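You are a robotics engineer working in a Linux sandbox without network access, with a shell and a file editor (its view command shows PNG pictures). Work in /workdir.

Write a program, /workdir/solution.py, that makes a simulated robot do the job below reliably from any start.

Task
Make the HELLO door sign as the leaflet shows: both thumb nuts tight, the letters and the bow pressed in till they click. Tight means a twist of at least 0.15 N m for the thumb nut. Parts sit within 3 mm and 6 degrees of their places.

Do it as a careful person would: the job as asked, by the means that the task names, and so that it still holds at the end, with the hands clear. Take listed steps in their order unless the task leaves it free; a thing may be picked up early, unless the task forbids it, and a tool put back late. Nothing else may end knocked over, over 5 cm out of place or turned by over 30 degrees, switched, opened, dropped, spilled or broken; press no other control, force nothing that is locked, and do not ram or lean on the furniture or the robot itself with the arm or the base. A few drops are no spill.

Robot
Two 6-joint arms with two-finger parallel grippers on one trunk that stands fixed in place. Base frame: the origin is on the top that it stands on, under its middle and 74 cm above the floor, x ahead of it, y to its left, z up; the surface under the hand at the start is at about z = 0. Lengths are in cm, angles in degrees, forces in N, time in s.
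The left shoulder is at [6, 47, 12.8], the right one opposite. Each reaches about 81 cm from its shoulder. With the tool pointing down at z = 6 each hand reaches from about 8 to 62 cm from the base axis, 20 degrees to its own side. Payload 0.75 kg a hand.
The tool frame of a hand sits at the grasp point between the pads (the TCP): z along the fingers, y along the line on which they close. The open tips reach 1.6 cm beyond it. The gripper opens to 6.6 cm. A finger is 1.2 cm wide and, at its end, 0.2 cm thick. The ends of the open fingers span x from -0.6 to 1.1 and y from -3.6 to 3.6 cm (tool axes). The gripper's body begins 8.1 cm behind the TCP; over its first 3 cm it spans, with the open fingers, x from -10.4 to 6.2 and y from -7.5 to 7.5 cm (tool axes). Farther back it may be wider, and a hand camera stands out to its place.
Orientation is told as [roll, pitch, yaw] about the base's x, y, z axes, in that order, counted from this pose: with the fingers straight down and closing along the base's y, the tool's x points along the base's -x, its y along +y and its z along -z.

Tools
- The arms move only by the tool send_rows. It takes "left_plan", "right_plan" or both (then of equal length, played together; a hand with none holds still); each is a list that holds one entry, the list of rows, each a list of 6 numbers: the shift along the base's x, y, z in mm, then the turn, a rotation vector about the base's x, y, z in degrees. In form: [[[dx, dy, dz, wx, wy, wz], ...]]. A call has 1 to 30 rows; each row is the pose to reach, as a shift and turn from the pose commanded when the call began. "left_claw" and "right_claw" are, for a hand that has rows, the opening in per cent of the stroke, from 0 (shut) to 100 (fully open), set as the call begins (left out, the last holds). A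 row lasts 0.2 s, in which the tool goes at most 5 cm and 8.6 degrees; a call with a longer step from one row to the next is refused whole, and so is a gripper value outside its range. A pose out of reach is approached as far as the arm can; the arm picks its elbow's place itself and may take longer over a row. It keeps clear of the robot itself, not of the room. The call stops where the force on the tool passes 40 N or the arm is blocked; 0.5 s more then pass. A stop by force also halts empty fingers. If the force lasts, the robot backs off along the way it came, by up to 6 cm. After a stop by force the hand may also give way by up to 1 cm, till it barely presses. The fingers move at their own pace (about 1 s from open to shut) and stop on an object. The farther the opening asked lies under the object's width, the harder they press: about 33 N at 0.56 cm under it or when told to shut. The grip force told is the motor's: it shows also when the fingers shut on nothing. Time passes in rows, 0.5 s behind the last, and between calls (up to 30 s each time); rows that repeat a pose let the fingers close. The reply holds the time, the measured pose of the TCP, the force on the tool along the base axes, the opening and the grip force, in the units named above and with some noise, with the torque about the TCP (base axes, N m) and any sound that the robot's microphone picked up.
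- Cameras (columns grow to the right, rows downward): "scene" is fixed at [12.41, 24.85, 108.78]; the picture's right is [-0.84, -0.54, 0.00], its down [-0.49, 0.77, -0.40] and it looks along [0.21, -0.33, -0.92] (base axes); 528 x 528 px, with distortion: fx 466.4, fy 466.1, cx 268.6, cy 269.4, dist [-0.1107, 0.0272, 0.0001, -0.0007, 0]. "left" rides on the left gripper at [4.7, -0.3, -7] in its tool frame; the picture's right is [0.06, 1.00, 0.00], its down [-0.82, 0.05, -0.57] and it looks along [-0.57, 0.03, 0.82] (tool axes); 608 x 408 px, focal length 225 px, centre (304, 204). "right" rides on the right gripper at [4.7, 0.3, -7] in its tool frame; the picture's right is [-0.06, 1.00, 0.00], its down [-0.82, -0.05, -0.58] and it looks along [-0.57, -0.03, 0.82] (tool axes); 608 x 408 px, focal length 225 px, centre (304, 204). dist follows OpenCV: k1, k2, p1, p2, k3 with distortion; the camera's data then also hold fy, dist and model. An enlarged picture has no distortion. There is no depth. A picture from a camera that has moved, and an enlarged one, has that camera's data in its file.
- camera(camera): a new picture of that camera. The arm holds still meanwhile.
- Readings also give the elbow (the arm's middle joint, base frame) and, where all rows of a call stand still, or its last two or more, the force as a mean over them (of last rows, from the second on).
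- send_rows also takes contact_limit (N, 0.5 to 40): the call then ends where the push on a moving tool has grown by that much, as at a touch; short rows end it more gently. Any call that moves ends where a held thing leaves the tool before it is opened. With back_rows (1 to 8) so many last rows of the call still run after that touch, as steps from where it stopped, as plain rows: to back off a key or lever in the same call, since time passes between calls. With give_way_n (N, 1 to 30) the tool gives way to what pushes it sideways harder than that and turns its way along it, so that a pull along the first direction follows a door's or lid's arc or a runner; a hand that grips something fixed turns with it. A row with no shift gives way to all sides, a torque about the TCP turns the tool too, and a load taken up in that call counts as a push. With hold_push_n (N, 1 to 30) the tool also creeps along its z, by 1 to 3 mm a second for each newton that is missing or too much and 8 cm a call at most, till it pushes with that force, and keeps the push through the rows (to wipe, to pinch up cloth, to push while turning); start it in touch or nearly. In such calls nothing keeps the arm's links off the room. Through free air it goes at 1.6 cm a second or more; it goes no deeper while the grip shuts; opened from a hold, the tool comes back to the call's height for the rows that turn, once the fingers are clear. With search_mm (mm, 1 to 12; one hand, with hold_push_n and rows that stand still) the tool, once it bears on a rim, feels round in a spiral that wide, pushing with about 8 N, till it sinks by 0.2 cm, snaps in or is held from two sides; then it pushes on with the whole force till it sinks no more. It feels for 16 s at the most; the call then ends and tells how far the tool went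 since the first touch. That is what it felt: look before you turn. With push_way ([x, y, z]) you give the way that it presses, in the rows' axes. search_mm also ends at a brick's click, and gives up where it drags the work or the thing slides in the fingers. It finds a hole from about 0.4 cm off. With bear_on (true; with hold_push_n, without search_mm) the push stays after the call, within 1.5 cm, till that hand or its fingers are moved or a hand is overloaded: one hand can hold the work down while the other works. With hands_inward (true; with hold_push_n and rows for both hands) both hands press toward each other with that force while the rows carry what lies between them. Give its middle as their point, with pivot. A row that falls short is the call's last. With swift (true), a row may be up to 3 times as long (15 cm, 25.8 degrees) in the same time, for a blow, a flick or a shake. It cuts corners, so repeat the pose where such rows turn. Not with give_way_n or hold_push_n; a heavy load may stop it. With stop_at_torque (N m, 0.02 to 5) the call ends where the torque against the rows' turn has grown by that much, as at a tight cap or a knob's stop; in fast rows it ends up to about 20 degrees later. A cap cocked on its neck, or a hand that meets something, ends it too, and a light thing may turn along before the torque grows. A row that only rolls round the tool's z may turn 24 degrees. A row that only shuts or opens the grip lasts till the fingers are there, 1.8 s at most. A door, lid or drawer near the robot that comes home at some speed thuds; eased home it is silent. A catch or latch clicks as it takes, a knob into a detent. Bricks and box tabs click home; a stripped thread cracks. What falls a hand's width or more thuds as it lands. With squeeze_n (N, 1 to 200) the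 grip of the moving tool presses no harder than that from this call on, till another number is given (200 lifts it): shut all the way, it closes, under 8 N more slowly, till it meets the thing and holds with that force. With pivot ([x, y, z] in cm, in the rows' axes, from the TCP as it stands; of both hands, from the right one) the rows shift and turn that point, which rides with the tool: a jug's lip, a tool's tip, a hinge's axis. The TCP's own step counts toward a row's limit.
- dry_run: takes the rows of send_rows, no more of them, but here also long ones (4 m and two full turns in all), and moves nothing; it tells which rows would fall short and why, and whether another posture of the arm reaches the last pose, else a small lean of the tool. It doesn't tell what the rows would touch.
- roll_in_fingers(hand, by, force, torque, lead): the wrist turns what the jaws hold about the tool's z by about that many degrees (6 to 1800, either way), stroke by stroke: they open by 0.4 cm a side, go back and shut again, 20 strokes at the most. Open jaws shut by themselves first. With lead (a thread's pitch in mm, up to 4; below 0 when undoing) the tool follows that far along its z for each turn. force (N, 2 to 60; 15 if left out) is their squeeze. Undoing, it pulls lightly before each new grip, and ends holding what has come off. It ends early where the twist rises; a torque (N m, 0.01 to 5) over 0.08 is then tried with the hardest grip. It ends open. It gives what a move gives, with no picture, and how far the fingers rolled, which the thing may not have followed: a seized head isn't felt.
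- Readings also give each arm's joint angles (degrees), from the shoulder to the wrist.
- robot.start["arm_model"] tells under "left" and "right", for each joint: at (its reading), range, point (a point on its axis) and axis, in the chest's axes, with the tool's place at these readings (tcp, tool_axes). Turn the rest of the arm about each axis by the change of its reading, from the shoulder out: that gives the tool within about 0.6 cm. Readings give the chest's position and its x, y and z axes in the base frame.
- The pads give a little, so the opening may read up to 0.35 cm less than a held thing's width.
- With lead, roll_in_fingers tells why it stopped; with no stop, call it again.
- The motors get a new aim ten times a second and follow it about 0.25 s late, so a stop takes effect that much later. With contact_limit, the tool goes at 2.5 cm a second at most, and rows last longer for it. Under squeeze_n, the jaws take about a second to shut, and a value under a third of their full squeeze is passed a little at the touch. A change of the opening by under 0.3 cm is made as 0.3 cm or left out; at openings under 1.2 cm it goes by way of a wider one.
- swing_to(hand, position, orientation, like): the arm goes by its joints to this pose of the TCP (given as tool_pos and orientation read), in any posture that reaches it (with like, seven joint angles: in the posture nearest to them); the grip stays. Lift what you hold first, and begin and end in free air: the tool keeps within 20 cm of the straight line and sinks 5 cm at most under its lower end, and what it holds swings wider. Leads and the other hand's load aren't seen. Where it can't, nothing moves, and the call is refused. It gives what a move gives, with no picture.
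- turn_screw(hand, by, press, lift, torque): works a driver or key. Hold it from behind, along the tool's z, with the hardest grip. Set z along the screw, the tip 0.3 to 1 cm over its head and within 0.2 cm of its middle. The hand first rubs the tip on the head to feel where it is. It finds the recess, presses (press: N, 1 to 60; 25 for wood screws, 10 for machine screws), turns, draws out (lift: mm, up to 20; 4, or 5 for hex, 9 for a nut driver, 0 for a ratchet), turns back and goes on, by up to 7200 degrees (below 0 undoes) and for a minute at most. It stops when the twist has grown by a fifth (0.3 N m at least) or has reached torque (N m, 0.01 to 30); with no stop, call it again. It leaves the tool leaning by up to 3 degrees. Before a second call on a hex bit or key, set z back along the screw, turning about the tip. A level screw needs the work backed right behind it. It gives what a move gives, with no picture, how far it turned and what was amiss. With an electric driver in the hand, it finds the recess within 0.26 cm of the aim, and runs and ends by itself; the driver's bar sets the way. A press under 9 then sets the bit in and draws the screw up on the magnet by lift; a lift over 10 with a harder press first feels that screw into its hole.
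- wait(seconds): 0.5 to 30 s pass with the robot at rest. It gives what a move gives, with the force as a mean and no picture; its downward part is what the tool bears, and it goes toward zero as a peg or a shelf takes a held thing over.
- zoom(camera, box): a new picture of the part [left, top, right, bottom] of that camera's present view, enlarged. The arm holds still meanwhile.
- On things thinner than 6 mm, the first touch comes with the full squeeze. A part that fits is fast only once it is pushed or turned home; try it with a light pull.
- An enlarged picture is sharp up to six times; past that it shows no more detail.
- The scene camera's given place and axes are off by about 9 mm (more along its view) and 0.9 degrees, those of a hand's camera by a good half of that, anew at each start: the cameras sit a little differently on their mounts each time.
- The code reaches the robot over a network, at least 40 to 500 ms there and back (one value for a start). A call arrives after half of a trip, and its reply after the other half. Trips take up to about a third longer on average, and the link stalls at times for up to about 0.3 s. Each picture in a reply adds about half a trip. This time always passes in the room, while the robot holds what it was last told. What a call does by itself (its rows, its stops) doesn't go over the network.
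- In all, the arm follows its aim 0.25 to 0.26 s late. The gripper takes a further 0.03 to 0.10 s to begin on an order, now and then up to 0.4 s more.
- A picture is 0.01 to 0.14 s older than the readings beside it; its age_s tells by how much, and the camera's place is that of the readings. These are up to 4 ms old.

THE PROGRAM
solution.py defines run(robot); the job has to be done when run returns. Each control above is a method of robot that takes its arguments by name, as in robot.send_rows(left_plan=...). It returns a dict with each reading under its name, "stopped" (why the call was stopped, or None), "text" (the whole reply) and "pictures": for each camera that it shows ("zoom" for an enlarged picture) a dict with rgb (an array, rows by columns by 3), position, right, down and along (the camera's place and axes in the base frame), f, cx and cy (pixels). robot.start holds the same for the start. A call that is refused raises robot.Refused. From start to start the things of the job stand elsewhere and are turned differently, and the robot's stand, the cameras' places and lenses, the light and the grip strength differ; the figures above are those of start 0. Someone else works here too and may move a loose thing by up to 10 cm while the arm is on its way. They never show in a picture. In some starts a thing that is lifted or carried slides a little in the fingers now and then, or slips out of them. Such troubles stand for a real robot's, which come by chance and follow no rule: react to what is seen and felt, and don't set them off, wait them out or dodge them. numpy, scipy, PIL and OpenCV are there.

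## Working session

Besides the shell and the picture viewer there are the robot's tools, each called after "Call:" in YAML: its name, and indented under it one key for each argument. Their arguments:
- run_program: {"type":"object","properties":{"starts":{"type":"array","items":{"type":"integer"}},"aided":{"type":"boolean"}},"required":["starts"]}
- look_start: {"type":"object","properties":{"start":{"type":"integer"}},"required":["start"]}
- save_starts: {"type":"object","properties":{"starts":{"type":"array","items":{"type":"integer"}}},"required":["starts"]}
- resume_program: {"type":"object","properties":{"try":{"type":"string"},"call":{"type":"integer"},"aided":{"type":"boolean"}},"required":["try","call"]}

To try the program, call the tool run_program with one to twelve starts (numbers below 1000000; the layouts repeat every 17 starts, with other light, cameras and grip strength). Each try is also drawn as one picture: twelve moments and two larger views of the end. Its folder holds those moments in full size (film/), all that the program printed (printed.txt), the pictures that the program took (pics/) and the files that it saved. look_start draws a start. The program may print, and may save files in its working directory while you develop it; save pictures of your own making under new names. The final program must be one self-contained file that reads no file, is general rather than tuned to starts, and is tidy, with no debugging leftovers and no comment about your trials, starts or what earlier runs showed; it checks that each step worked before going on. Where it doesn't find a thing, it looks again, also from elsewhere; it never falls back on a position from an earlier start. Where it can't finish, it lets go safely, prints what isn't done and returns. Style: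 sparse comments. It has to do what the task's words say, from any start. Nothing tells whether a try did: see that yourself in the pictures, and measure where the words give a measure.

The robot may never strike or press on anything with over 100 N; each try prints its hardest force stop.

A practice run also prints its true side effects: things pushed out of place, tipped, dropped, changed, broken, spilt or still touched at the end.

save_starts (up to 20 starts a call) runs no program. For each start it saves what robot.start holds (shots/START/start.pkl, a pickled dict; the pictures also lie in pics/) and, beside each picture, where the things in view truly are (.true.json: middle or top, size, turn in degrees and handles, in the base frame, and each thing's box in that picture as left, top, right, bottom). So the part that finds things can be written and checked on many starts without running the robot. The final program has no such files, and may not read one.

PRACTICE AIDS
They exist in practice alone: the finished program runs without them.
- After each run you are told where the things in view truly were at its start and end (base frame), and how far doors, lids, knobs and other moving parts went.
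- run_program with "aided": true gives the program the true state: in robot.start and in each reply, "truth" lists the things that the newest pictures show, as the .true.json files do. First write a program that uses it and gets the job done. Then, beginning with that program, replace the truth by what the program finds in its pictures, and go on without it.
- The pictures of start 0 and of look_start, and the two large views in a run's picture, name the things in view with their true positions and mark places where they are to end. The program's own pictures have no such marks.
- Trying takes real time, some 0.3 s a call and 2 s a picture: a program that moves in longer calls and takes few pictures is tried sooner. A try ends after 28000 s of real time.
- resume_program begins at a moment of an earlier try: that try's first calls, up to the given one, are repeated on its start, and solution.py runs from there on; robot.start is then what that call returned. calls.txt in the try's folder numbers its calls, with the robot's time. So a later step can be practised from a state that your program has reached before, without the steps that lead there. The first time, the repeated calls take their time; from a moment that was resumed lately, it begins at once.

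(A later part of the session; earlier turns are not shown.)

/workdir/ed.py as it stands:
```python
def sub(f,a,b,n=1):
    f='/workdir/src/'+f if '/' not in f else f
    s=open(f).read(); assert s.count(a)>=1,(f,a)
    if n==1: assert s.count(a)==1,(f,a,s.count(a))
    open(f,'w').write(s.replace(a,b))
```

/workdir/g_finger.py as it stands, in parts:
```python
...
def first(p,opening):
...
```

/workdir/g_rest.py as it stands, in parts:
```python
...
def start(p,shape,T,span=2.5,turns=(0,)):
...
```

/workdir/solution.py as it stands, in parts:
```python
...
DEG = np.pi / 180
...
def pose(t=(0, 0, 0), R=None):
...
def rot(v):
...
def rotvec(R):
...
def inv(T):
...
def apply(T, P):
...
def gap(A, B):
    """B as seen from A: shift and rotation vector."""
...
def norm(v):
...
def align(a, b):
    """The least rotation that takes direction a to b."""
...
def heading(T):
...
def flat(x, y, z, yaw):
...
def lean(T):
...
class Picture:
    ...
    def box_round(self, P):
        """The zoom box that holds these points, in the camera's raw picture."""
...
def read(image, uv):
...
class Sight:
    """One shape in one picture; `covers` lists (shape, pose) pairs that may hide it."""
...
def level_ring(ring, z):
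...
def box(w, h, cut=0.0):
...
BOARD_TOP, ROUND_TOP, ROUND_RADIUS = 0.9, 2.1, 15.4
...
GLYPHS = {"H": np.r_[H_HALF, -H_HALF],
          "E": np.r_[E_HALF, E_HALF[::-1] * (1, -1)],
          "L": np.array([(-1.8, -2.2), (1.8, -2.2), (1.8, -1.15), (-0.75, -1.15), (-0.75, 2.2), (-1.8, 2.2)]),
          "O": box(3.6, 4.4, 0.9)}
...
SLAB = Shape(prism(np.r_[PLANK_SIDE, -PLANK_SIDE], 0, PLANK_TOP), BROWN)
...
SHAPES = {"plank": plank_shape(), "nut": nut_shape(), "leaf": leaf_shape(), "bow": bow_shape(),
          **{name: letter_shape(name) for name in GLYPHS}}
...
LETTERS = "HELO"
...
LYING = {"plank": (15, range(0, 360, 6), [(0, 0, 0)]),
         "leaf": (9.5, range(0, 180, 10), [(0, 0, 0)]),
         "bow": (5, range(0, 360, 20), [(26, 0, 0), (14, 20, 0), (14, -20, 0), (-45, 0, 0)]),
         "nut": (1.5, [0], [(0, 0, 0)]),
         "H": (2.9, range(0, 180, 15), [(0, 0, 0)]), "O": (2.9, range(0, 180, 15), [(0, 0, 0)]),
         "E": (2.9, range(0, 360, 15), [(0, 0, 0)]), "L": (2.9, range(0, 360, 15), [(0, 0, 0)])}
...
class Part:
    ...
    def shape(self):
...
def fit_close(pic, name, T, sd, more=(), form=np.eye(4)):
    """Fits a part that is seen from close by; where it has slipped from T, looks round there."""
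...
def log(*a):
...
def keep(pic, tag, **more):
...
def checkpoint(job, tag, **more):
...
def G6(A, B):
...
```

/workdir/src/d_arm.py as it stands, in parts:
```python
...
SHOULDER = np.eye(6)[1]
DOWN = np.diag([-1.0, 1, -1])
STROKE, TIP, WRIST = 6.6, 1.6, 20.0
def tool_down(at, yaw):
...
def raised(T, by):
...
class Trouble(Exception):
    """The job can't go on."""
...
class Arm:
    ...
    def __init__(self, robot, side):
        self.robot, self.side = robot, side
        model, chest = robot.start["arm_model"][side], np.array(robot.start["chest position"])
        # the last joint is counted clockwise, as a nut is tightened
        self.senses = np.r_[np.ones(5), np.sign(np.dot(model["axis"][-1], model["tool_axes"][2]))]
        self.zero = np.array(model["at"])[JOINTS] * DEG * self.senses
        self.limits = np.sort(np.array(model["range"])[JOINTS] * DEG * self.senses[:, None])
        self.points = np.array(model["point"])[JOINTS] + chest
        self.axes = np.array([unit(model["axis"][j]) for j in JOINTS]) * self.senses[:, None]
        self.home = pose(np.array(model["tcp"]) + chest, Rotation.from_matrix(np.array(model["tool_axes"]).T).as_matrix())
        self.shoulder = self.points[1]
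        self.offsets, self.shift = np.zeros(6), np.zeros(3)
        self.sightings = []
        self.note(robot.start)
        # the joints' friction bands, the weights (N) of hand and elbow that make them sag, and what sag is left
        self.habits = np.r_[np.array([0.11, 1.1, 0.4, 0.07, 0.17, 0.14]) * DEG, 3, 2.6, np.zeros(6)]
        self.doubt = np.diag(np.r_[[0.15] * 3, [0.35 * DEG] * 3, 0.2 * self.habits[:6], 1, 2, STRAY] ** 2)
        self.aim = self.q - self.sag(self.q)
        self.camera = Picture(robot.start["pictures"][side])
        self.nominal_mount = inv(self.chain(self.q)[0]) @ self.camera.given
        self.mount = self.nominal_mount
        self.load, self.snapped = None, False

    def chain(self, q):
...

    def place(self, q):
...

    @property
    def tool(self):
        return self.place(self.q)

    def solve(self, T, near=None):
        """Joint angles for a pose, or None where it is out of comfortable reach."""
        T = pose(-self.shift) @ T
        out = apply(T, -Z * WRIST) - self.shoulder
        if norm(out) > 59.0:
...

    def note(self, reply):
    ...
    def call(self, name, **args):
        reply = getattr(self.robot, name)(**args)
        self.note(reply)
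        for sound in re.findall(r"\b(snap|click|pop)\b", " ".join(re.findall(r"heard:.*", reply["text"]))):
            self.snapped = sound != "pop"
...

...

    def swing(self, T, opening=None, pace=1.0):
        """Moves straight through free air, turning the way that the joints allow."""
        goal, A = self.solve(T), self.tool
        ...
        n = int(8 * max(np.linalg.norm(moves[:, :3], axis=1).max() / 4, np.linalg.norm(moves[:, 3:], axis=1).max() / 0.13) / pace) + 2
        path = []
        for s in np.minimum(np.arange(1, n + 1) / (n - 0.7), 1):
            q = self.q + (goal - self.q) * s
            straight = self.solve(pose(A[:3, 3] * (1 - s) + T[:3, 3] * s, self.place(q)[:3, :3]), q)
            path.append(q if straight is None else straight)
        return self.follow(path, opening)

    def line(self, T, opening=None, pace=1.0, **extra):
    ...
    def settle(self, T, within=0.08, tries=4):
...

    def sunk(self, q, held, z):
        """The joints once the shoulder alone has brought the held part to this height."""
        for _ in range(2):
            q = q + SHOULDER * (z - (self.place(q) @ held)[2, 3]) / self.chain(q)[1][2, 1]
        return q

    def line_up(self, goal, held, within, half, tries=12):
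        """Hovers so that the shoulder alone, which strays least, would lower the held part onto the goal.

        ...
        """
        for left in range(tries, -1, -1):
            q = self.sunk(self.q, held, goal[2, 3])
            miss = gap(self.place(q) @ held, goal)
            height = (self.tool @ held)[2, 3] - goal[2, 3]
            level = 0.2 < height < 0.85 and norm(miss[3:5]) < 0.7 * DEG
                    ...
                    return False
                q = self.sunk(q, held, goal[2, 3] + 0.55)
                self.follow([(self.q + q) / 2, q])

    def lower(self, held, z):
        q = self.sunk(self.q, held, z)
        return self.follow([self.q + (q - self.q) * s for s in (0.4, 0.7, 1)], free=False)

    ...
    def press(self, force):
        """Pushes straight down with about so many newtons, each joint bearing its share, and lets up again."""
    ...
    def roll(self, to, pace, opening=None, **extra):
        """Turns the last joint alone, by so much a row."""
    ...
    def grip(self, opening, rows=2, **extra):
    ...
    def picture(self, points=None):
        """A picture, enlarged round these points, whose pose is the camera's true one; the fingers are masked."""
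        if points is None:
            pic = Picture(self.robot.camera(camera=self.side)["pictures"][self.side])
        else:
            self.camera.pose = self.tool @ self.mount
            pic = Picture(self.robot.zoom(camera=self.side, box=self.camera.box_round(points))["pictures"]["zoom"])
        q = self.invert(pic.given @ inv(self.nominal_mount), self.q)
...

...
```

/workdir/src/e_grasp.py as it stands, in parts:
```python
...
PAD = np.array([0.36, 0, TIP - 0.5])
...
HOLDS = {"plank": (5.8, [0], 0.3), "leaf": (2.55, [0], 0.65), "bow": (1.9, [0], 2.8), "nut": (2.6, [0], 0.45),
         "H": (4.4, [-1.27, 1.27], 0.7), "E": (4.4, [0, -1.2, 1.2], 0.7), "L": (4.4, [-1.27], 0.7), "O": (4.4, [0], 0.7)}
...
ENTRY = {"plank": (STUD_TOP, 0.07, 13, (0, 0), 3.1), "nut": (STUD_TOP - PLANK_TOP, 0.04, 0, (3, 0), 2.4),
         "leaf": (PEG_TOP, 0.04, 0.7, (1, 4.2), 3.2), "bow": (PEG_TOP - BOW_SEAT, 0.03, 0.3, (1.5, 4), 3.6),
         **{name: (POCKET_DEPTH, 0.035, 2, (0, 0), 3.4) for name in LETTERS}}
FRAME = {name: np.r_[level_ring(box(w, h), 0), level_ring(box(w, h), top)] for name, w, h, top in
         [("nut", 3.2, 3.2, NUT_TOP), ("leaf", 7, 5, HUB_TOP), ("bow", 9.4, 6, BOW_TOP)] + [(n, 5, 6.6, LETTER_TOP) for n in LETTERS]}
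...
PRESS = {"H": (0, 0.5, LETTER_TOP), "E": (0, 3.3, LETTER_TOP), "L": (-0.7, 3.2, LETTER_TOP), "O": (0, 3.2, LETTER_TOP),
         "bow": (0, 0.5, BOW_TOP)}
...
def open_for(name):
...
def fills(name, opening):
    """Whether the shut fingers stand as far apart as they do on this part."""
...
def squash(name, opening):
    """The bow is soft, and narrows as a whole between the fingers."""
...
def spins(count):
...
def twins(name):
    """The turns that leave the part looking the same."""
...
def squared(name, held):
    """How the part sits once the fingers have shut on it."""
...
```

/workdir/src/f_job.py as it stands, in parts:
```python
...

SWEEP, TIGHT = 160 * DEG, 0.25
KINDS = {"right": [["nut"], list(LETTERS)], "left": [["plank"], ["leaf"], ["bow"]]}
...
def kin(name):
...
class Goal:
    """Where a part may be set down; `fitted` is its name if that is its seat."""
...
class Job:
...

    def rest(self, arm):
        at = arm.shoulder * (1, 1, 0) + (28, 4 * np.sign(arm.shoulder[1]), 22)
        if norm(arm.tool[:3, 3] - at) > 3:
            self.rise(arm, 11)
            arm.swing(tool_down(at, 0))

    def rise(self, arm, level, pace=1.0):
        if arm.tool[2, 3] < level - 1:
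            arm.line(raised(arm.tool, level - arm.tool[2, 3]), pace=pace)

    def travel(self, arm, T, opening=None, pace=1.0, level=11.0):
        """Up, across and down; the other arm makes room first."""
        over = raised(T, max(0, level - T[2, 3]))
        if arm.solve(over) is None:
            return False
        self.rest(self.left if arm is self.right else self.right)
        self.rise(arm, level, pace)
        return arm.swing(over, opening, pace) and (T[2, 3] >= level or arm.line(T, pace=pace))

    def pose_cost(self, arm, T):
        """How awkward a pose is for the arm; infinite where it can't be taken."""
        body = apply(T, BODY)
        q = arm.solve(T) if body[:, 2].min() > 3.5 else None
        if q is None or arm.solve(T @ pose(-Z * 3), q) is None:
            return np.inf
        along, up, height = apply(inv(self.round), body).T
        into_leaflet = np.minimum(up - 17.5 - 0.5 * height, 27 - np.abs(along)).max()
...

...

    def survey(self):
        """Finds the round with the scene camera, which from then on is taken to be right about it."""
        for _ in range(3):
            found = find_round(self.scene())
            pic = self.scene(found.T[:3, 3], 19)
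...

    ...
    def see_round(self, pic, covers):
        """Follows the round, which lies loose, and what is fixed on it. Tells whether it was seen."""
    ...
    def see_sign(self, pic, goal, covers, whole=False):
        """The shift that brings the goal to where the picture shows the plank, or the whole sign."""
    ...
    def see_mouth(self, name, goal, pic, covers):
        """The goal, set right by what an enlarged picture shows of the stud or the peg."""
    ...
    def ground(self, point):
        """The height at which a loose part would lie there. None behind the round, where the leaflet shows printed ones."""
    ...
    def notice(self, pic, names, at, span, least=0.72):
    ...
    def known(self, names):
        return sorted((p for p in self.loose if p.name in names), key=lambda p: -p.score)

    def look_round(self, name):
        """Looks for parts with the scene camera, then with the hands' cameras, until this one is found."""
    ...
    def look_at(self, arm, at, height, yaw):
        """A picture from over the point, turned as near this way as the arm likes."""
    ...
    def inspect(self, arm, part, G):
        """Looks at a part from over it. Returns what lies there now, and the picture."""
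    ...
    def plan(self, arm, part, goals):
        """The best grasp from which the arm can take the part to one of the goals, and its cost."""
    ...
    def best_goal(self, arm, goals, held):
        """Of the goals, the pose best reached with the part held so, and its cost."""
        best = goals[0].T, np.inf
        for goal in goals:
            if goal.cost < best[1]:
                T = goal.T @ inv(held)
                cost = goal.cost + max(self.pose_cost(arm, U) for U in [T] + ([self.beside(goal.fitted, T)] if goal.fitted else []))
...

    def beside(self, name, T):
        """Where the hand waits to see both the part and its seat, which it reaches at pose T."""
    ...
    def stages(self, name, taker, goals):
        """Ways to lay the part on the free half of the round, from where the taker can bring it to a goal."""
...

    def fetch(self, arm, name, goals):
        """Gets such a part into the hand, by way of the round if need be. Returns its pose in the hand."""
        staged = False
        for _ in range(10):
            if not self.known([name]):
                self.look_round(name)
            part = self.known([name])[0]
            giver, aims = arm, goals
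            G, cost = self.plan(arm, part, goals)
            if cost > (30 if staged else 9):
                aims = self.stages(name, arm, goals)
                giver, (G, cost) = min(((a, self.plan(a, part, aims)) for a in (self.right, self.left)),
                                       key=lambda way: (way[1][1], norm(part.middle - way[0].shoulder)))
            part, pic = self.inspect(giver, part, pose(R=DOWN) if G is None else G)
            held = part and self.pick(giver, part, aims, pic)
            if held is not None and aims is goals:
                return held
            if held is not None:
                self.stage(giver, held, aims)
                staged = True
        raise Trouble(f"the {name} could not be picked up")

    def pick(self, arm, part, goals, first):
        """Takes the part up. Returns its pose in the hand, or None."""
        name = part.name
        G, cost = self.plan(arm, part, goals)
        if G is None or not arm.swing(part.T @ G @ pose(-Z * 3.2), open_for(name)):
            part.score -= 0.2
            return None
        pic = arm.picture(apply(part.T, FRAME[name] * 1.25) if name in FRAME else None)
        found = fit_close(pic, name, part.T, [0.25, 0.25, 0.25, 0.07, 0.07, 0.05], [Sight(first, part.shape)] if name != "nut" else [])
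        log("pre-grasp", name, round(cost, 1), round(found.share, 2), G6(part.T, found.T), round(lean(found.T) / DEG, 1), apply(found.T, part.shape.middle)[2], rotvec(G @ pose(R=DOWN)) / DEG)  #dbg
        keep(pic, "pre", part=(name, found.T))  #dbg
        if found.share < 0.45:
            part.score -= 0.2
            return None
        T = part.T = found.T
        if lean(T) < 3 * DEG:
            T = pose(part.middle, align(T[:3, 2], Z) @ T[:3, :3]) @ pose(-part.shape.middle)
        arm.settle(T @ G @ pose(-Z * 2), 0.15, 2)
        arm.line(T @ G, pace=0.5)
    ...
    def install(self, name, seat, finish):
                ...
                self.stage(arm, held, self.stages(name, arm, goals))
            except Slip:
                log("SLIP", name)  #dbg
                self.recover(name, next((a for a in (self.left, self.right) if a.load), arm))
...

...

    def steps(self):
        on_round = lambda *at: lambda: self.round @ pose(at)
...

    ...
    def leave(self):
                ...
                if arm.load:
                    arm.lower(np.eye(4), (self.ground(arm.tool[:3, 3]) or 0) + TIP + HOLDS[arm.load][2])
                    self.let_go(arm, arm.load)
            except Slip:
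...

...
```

```bash
cd /workdir && cp -r src src_v3 && python3 - <<'EOF'
from ed import sub
# ---- arm
sub('d_arm.py','self.load, self.snapped = None, False','self.load, self.held, self.snapped = None, np.eye(4), False')
sub('d_arm.py','''        self.note(reply)
        for sound in re''','''        if name == "send_rows":
            self.note(reply)
        for sound in re''')
sub('d_arm.py','''Picture(self.robot.camera(camera=self.side)["pictures"][self.side])''','''Picture(self.call("camera", camera=self.side)["pictures"][self.side])''')
sub('d_arm.py','''Picture(self.robot.zoom(camera=self.side, box=self.camera.box_round(points))["pictures"]["zoom"])''','''Picture(self.call("zoom", camera=self.side, box=self.camera.box_round(points))["pictures"]["zoom"])''')
sub('d_arm.py','''    def swing(self, T, opening=None, pace=1.0):
        """Moves straight through free air, turning the way that the joints allow."""''','''    def extent(self, T):
        """How far ahead and how low the load, or else the fingertips, reach with the hand at this pose."""
        points = apply(T @ self.held, SHAPES[self.load].a) if self.load else apply(T, [Z * TIP])
        return np.array([points[:, 0].max(), points[:, 2].min()])

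    def swing(self, T, opening=None, pace=1.0):
        """Moves through free air, turning the way that the joints allow; the load neither dips nor swings out ahead."""''')
sub('d_arm.py','''        path = []
        for s in np.minimum(np.arange(1, n + 1) / (n - 0.7), 1):
            q = self.q + (goal - self.q) * s
            straight = self.solve(pose(A[:3, 3] * (1 - s) + T[:3, 3] * s, self.place(q)[:3, :3]), q)
            path.append(q if straight is None else straight)
''','''        path, ends = [], np.array([self.extent(A), self.extent(T)])
        for s in np.minimum(np.arange(1, n + 1) / (n - 0.7), 1):
            q = self.q + (goal - self.q) * s
            U = pose(A[:3, 3] * (1 - s) + T[:3, 3] * s, self.place(q)[:3, :3])
            straight = self.solve(pose(X * min(ends[:, 0].max() - self.extent(U)[0], 0)) @ U, q)
            q = q if straight is None else straight
            for _ in range(3):
                dip = ends[:, 1] @ (1 - s, s) - self.extent(self.place(q))[1]
                q = q + SHOULDER * max(dip, 0) / self.chain(q)[1][2, 1]
            path.append(q)
''')
sub('d_arm.py','''    def line_up(self, goal, held, within, half, tries=12):''','''    def line_up(self, goal, within, half, tries=12):''')
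sub('d_arm.py','''        """
        for left in range(tries, -1, -1):
            q = self.sunk(self.q, held, goal[2, 3])''','''        """
        held = self.held
        for left in range(tries, -1, -1):
            q = self.sunk(self.q, goal[2, 3])''')
sub('d_arm.py','q = self.sunk(q, held, goal[2, 3] + 0.55)','q = self.sunk(q, goal[2, 3] + 0.55)')
sub('d_arm.py','''    def sunk(self, q, held, z):
        """The joints once the shoulder alone has brought the held part to this height."""''','''    def sunk(self, q, z):
        """The joints once the shoulder alone has brought the load, or the empty hand, to this height."""''')
sub('d_arm.py','(z - (self.place(q) @ held)[2, 3])','(z - (self.place(q) @ self.held)[2, 3])')
sub('d_arm.py','''    def lower(self, held, z):
        q = self.sunk(self.q, held, z)''','''    def lower(self, z):
        q = self.sunk(self.q, z)''')
sub('d_arm.py','''    def solve(self, T, near=None):''','''    @property
    def carried(self):
        return self.tool @ self.held

    def unload(self):
        self.load, self.held = None, np.eye(4)

    def solve(self, T, near=None):''')
sub('d_arm.py','height = (self.tool @ held)[2, 3] - goal[2, 3]','height = self.carried[2, 3] - goal[2, 3]')
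sub('e_grasp.py','''FRAME = {''','''# how high over its seat a part may stand once it is let go there
PROUD = {"plank": 0.25, "nut": 1.1, "leaf": 0.25, "bow": 1.3, **{name: 0.4 for name in LETTERS}}
FRAME = {''')

s=open('src/f_job.py').read()
a=s.index('    def rest(self, arm):'); b=s.index('    def pose_cost')
s=s[:a]+'''    def rest(self, arm):
        at = arm.shoulder * (1, 1, 0) + (28, 4 * np.sign(arm.shoulder[1]), 22)
        if norm(arm.tool[:3, 3] - at) > 3:
            self.rise(arm)
            arm.swing(tool_down(at, 0))

    def headroom(self, arm, T):
        """The pose, raised as far as the arm can till the hand and its load pass over all that lies about."""
        missing = max((7.3 if arm.load else 9.4) - arm.extent(T)[1], 0)
        return next((U for U in (raised(T, by) for by in np.linspace(missing, 0, 5)) if arm.solve(U) is not None), T)

    def rise(self, arm):
        over = self.headroom(arm, arm.tool)
        if over[2, 3] > arm.tool[2, 3] + 0.5:
            arm.line(over, pace=0.7 if arm.load else 1)

    def travel(self, arm, T, opening=None):
        """Up, across and down; the other arm makes room first."""
        if arm.solve(T) is None:
            return False
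        over, pace = self.headroom(arm, T), 0.7 if arm.load else 1
        self.rest(self.left if arm is self.right else self.right)
        self.rise(arm)
        return arm.swing(over, opening, pace) and (over[2, 3] < T[2, 3] + 0.01 or arm.line(T, pace=pace))

'''+s[b:]
s=s.replace('''        return sorted((p for p in self.loose if p.name in names), key=lambda p: -p.score)''','''        """The loose parts of these names: first those on the round, where they are in the way, and the clearest."""
        on_round = lambda p: norm((p.middle - self.round[:3, 3])[:2]) < ROUND_RADIUS
        return sorted((p for p in self.loose if p.name in names), key=lambda p: -p.score - 0.3 * on_round(p))''')
s=s.replace('''        for goal in goals:
            if goal.cost < best[1]:
''','''        for goal in goals:
            if goal.cost < best[1] and (goal.fitted != "nut" or lean(held) < 7 * DEG):
''')
a=s.index('    def fetch(self'); b=s.index('    def steps(self)')
s=s[:a]+'''    def fetch(self, arm, name, goals):
        """Gets such a part into the hand, by way of the round if need be."""
        staged = False
        for _ in range(10):
            if not self.known([name]):
                self.look_round(name)
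            part = self.known([name])[0]
            giver, aims = arm, goals
            G, cost = self.plan(arm, part, goals)
            if cost > (30 if staged else 9):
                aims = self.stages(name, arm, goals)
                giver, (G, cost) = min(((a, self.plan(a, part, aims)) for a in (self.right, self.left)),
                                       key=lambda way: (way[1][1], norm(part.middle - way[0].shoulder)))
            part, pic = self.inspect(giver, part, pose(R=DOWN) if G is None else G)
            if part and self.pick(giver, part, aims, pic):
                if aims is goals:
                    return
                self.stage(giver, aims)
                staged = True
        raise Trouble(f"the {name} could not be picked up")

    def pick(self, arm, part, goals, first):
        """Takes the part up. Tells whether it is in the hand."""
        name = part.name
        G, cost = self.plan(arm, part, goals)
        if G is None or not arm.swing(part.T @ G @ pose(-Z * 3.2), open_for(name)):
            part.score -= 0.2
            return False
        pic = arm.picture(apply(part.T, FRAME[name] * 1.25) if name in FRAME else None)
        found = fit_close(pic, name, part.T, [0.25, 0.25, 0.25, 0.07, 0.07, 0.05], [Sight(first, part.shape)] if name != "nut" else [])
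        log("pre-grasp", name, round(cost, 1), round(found.share, 2), G6(part.T, found.T), round(lean(found.T) / DEG, 1), apply(found.T, part.shape.middle)[2], rotvec(G @ pose(R=DOWN)) / DEG)  #dbg
        keep(pic, "pre", part=(name, found.T))  #dbg
        if found.share < 0.45:
            part.score -= 0.2
            return False
        T = part.T = found.T
        if lean(T) < 3 * DEG:
            T = pose(part.middle, align(T[:3, 2], Z) @ T[:3, :3]) @ pose(-part.shape.middle)
        arm.settle(T @ G @ pose(-Z * 2), 0.15, 2)
        arm.line(T @ G, pace=0.5)
        arm.settle(T @ G, 0.13, 5)
        log("at grasp", G6(T @ G, arm.tool))  #dbg
        held = squared(name, inv(arm.tool) @ T)
        arm.grip(0, rows=7, squeeze_n=200)
        log("gripped", arm.opening, G6(T @ G, arm.tool))  #dbg
        if not fills(name, arm.opening):
            self.let_go(arm, name)
            return False
        self.loose.remove(part)
        arm.load, arm.held = name, held
        arm.line(raised(arm.tool, 3.5), pace=0.6)
        return True

    def in_hand(self, arm, pic):
        """Measures where the load sits in the fingers now. Tells whether it shows there."""
        name = arm.load
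        sd = [0.2, 0.05, 0.2, 0.01, 0.03, 0.02] if name == "bow" else [0.2, 0.2, 0.2, 0.04, 0.04, 0.04]
        found = fit_close(pic, name, pic.tool @ arm.held, sd, form=squash(name, pic.opening))
        log("in hand", name, round(found.share, 2), found.count, G6(arm.held, inv(pic.tool) @ found.T), found.sd[3:] / DEG)  #dbg
        if found.share > 0.55:
            arm.held = inv(pic.tool) @ found.T
        return found.share > 0.55

    def stage(self, arm, stages):
        """Lays the load down on the round."""
        T = self.best_goal(arm, stages, arm.held)[0] @ inv(arm.held)
        self.travel(arm, self.headroom(arm, T))
        pic = arm.picture()
        self.in_hand(arm, pic)
        goal, cost = self.best_goal(arm, stages, arm.held)
        if cost < np.inf:
            T = goal @ inv(arm.held)
            arm.swing(self.headroom(arm, T), pace=0.7)
        arm.line(raised(T, 0.6), pace=0.5)
        arm.line(raised(T, -0.1), pace=0.3, free=False)
        log("staged", G6(T, arm.tool))  #dbg
        self.loose.append(Part(arm.load, arm.carried, 0.99))
        self.let_go(arm, arm.load)

    def let_go(self, arm, name):
        arm.unload()
        arm.grip(max(open_for(name), arm.opening), rows=4)
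        arm.line(arm.tool @ pose(-Z * 4), pace=0.6, free=False)

    # ---- fitting

    def enter(self, arm, name, seat):
        """Brings the load into the mouth of its seat. Returns its goal, or None."""
        mouth, within, half, _, clear = ENTRY[name]
        twin = inv(seat()) @ self.best_goal(arm, [Goal(seat() @ S, name) for S in twins(name)], arm.held)[0]
        load = lambda: [(SLAB if name == "plank" else SHAPES[name], arm.carried @ squash(name, arm.opening))]
        for attempt in range(6):
            view = self.beside(name, seat() @ twin @ inv(arm.held))
            if attempt:
                arm.line(raised(arm.tool, max(view[2, 3] - arm.tool[2, 3], 0)), pace=0.4, free=False)
            near = norm(gap(arm.tool, view)[:3]) < 5 and attempt
            if not (arm.swing(view, pace=0.7) if near else self.travel(arm, view)):
                continue
            wide = close = arm.picture()
            if not self.see_round(wide, load()):
                self.survey(arm)
                continue
            goal = seat() @ twin
            if name != "plank":
                close = arm.picture(np.r_[apply(arm.carried, FRAME[name]), apply(goal, level_ring(box(3.2, 3.2), mouth / 2))])
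            keep(close, "enter", held=arm.held, goal=goal, name=name)  #dbg
            if not self.in_hand(arm, close) or self.best_goal(arm, [Goal(goal, name)], arm.held)[1] > 35:
                break
            if name in GLYPHS:
                self.placed[0].T = self.see_sign(wide, goal, load()) @ self.placed[0].T
                goal = seat() @ twin
            elif name != "plank":
                goal = self.see_mouth(name, goal, close, load())
                before = self.see_sign(wide, goal, load(), True)
                arm.line(raised(goal @ inv(arm.held), clear - 0.3))
            if name != "plank":
                arm.line_up(raised(goal, mouth), 4 * within, half)
                close = arm.picture(apply(goal, FRAME[name] * ((2, 1.3, 1) if name in GLYPHS else (1.2, 1.2, 2))))
                if not self.in_hand(arm, close):
                    continue
                moved = self.see_sign(close, goal, load()) if name in GLYPHS else self.see_sign(arm.picture(), goal, load(), True) @ inv(before)
                log("HOVER", name, G6(goal, moved @ goal))  #dbg
                goal = moved @ goal
            astray = within * np.sqrt(max(attempt - 1, 0)) * rot(Z * 2.4 * attempt) @ X
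            if arm.line_up(raised(goal @ pose(astray), mouth), within, half) and self.sink(arm, goal[2, 3] + mouth):
                log("ENTERED", name, attempt, G6(goal, arm.carried))  #dbg
                return goal

    def sink(self, arm, rim):
        """Lowers the load onto the rim of its seat, and feels for the way in if it stays there. Tells whether it went in."""
        ways = [lambda: arm.lower(rim - 0.6), lambda: arm.lower(rim - 1.0)]
        for way in ways + ([] if arm.load in ("plank", "nut") else [arm.feel]):
            way()
            depth = rim - arm.carried[2, 3]
            log("PECK", arm.load, round(depth, 2), arm.carried[:2, 3], arm.force)  #dbg
            if depth > (0.13 if arm.load == "nut" else 0.22):
                return True
        return False

    def slide_down(self, arm, goal):
        """Lets a load that has entered down to its seat, or as far as it goes freely, and leaves it there."""
        for _ in range(3):
            height = arm.carried[2, 3] - goal[2, 3]
            if height < 0.15:
                break
            arm.line(raised(arm.tool, -height - 0.3), pace=0.25, free=False)
        log("down", G6(goal, arm.carried), arm.force)  #dbg
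        self.let_go(arm, arm.load)

    def seated(self, arm, name, goal):
        """The part's pose, if a picture shows it in its seat."""
        expected = raised(goal, 0.4 * (name == "nut"))
        pic = arm.picture(apply(expected, FRAME[name] * 1.25) if name in FRAME else None)
        found = fit_close(pic, name, expected, [0.3, 0.3, 0.4, 0.03, 0.03, 0.03])
        miss = gap(goal, found.T)
        log("seated?", name, round(found.share, 2), found.count, G6(goal, found.T))  #dbg
        keep(pic, "seated", goal=goal, name=name)  #dbg
        if found.share > 0.55 and norm(miss[:2]) < (0.8 if name == "nut" else 0.45) and -0.3 < miss[2] < PROUD[name]:
            if lean(found.T) < (1.5 if name == "plank" else 8) * DEG:
                return found.T

    def lay(self, arm, name, goal):
        T = self.seated(arm, name, goal)
        if T is None:
            raise Slip
        return flat(*T[:2, 3], goal[2, 3], heading(T))

    def click(self, arm, name, goal):
        """Presses the part with the fingertips, harder and harder, till it is heard to snap in."""
        x, opening, top = PRESS[name]
        for _ in range(3):
            T = self.seated(arm, name, goal)
            if arm.snapped:
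                return goal
            if T is None:
                break
            poses = [pose(apply(T, (x, 0, top)), (goal @ S)[:3, :3] @ DOWN) @ pose((-PAD[0], 0, -TIP)) for S in spins(2)]
            T = min(poses, key=lambda U: self.pose_cost(arm, U) + 2 * norm(gap(arm.tool, U)[3:]))
            arm.swing(raised(T, 1.5), opening)
            arm.settle(raised(T, 0.5), 0.12, 3)
            arm.lower(T[2, 3] - 0.6)
            for force in (14, 22, 30, 36, 44):
                if not arm.snapped:
                    arm.press(force)
            log("SNAPPED", arm.snapped, G6(T, arm.tool))  #dbg
            arm.line(raised(arm.tool, 3), pace=0.6, free=False)
            arm.grip(open_for(name))
        if arm.snapped:
            return goal
        raise Slip

    def screw(self, arm, name, goal):
        """Runs a nut that sits on its stud down with the wrist, stroke by stroke, till it is tight."""
        tight = False
        for _ in range(16):
            if not arm.load:
                T = self.seated(arm, name, goal)
                if T is None:
                    break
                goal = flat(*T[:2, 3], goal[2, 3], 0)
                if tight and T[2, 3] < goal[2, 3] + 0.35:
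                    self.let_go(arm, name)
                    return goal
                T = tool_down(goal[:3, 3] + Z * (0.75 + TIP), heading(arm.tool @ pose(R=DOWN)))
                if arm.tool[2, 3] > T[2, 3] + 1:
                    arm.swing(raised(T, 3), 4.4)
                    arm.settle(raised(T, 2.2), 0.15, 2)
                arm.settle(T, 0.14, 3)
                arm.grip(0, rows=4, squeeze_n=26)
            arm.unload()
            arm.lower(arm.tool[2, 3] - 0.4)
            tight = self.stroke(arm)
            centred = arm.opening > HOLDS[name][0] - 0.28
            log("stroke", tight, centred)  #dbg
            arm.grip(4.4, rows=1)
            if not centred:
                arm.line(raised(arm.tool, 3), pace=0.6, free=False)
            if not tight:
                arm.roll(-SWEEP, 24 * DEG)
        raise Slip

    def stroke(self, arm):
        """Turns the nut as far as the wrist goes. Tells whether it got tight."""
        gripped = lambda: arm.opening > HOLDS["nut"][0] - 0.28
        while arm.aim[5] < SWEEP - 15 * DEG and gripped():
            if arm.roll(min(arm.aim[5] + SWEEP + 2 * DEG, SWEEP), 8 * DEG, stop_at_torque=0.08) and arm.twist() < 0.17:
                arm.roll(arm.aim[5] - 2 * DEG, 8 * DEG)
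                continue
            for turns in range(10):
                if not gripped() or arm.aim[5] > SWEEP + 8 * DEG:
                    break
                arm.roll(arm.aim[5] + 5 * DEG, 3 * DEG, 0, squeeze_n=200)
                twist = arm.twist()
                arm.grip(None, rows=1)
                twist = (twist + arm.twist()) / 2
                log("twist", round(twist, 2), round(arm.q[5] / DEG), arm.opening)  #dbg
                if twist > TIGHT or turns > 1 and twist < 0.13:
                    arm.roll(arm.q[5] - 0.3 * DEG, 8 * DEG)
                    if twist > TIGHT:
                        return True
                    break
        return False

    def install(self, name, seat, finish):
        """Fetches a part and fits it; whenever it gets away, finds it again and goes on from there."""
        goal = None
        for _ in range(7):
            nearer = norm(seat()[:3, 3] - self.right.shoulder) - norm(seat()[:3, 3] - self.left.shoulder)
            arm = self.left if nearer > (0 if name == "nut" else 3) else self.right
            goals = [Goal(seat() @ S, name) for S in twins(name)]
            try:
                if goal is None:
                    self.fetch(arm, name, goals)
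                    checkpoint(self, f"held{len(self.placed)}")  #dbg
                    arm.snapped = False
                    goal = self.enter(arm, name, seat)
                    if goal is None:
                        self.stage(arm, self.stages(name, arm, goals))
                        continue
                    if name != "nut":
                        self.slide_down(arm, goal)
                return self.placed.append(Part(name, finish(arm, name, goal)))
            except Slip:
                log("SLIP", name)  #dbg
                goal = self.recover(name, seat, arm)
        raise Trouble(f"the {name} won't go into its place")

    def recover(self, name, seat, fitter):
        """Looks for a part that got away: in its seat, which is then returned, and under the hand that lost it."""
        arm = next((a for a in (self.left, self.right) if a.load), fitter)
        at = arm.tool[:3, 3]
        at[2] = self.ground(at) or BOARD_TOP
        self.let_go(arm, name)
        yaw, height = heading(arm.tool @ pose(R=DOWN)), 0.6 * LYING[name][0]
        if arm is fitter and norm((at - seat()[:3, 3])[:2]) < 6:
            for _ in range(2):
                if self.see_round(self.look_at(arm, seat()[:3, 3], 7 + height, yaw), [(SHAPES[name], seat())]):
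                    break
                self.survey(arm)
            if self.seated(arm, name, seat()) is not None:
                return seat()
        for turned in (0, np.pi / 2, -np.pi / 2):
            pic = self.look_at(arm, at, 12 + height, yaw + turned)
            keep(pic, "lost", name=name, at=at)  #dbg
            self.notice(pic, kin(name), at, 15, 0.66)
            if any(norm(p.middle - at) < 15 for p in self.known([name])):
                break

'''+s[b:]
s=s.replace('''                    arm.lower(np.eye(4), (self.ground(arm.tool[:3, 3]) or 0) + TIP + HOLDS[arm.load][2])
''','''                    arm.lower(self.ground(arm.tool[:3, 3]) or 0)
''').replace('''            except Slip:
                arm.load = None''','''            except Slip:
                arm.unload()''')
s=s.replace('''    def survey(self):
        """Finds the round with the scene camera, which from then on is taken to be right about it."""
        for _ in range(3):
''','''    def survey(self, in_the_way=None):
        """Finds the round with the scene camera, which from then on is taken to be right about it."""
        if in_the_way:
            self.rest(in_the_way)
        for _ in range(3):
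''')
s=s.replace('SWEEP, TIGHT = 160 * DEG, 0.25','SWEEP, TIGHT = 160 * DEG, 0.28')
open('src/f_job.py','w').write(s)
EOF
python3 - <<'EOF'
import pickle
s=pickle.load(open('/workdir/shots/0/start.pkl','rb')); print(s['arm_model']['right']['range'])
EOF
python3 build.py dev; python3 -m pyflakes solution.py 2>&1 | head
```

```text
[[-175.0, 175.0], [-104.0, 70.0], [0.0, 0.0], [2.0, 178.0], [-175.0, 175.0], [-105.0, 126.0], [-175.0, 175.0]]
python3.13: No module named pyflakes
```

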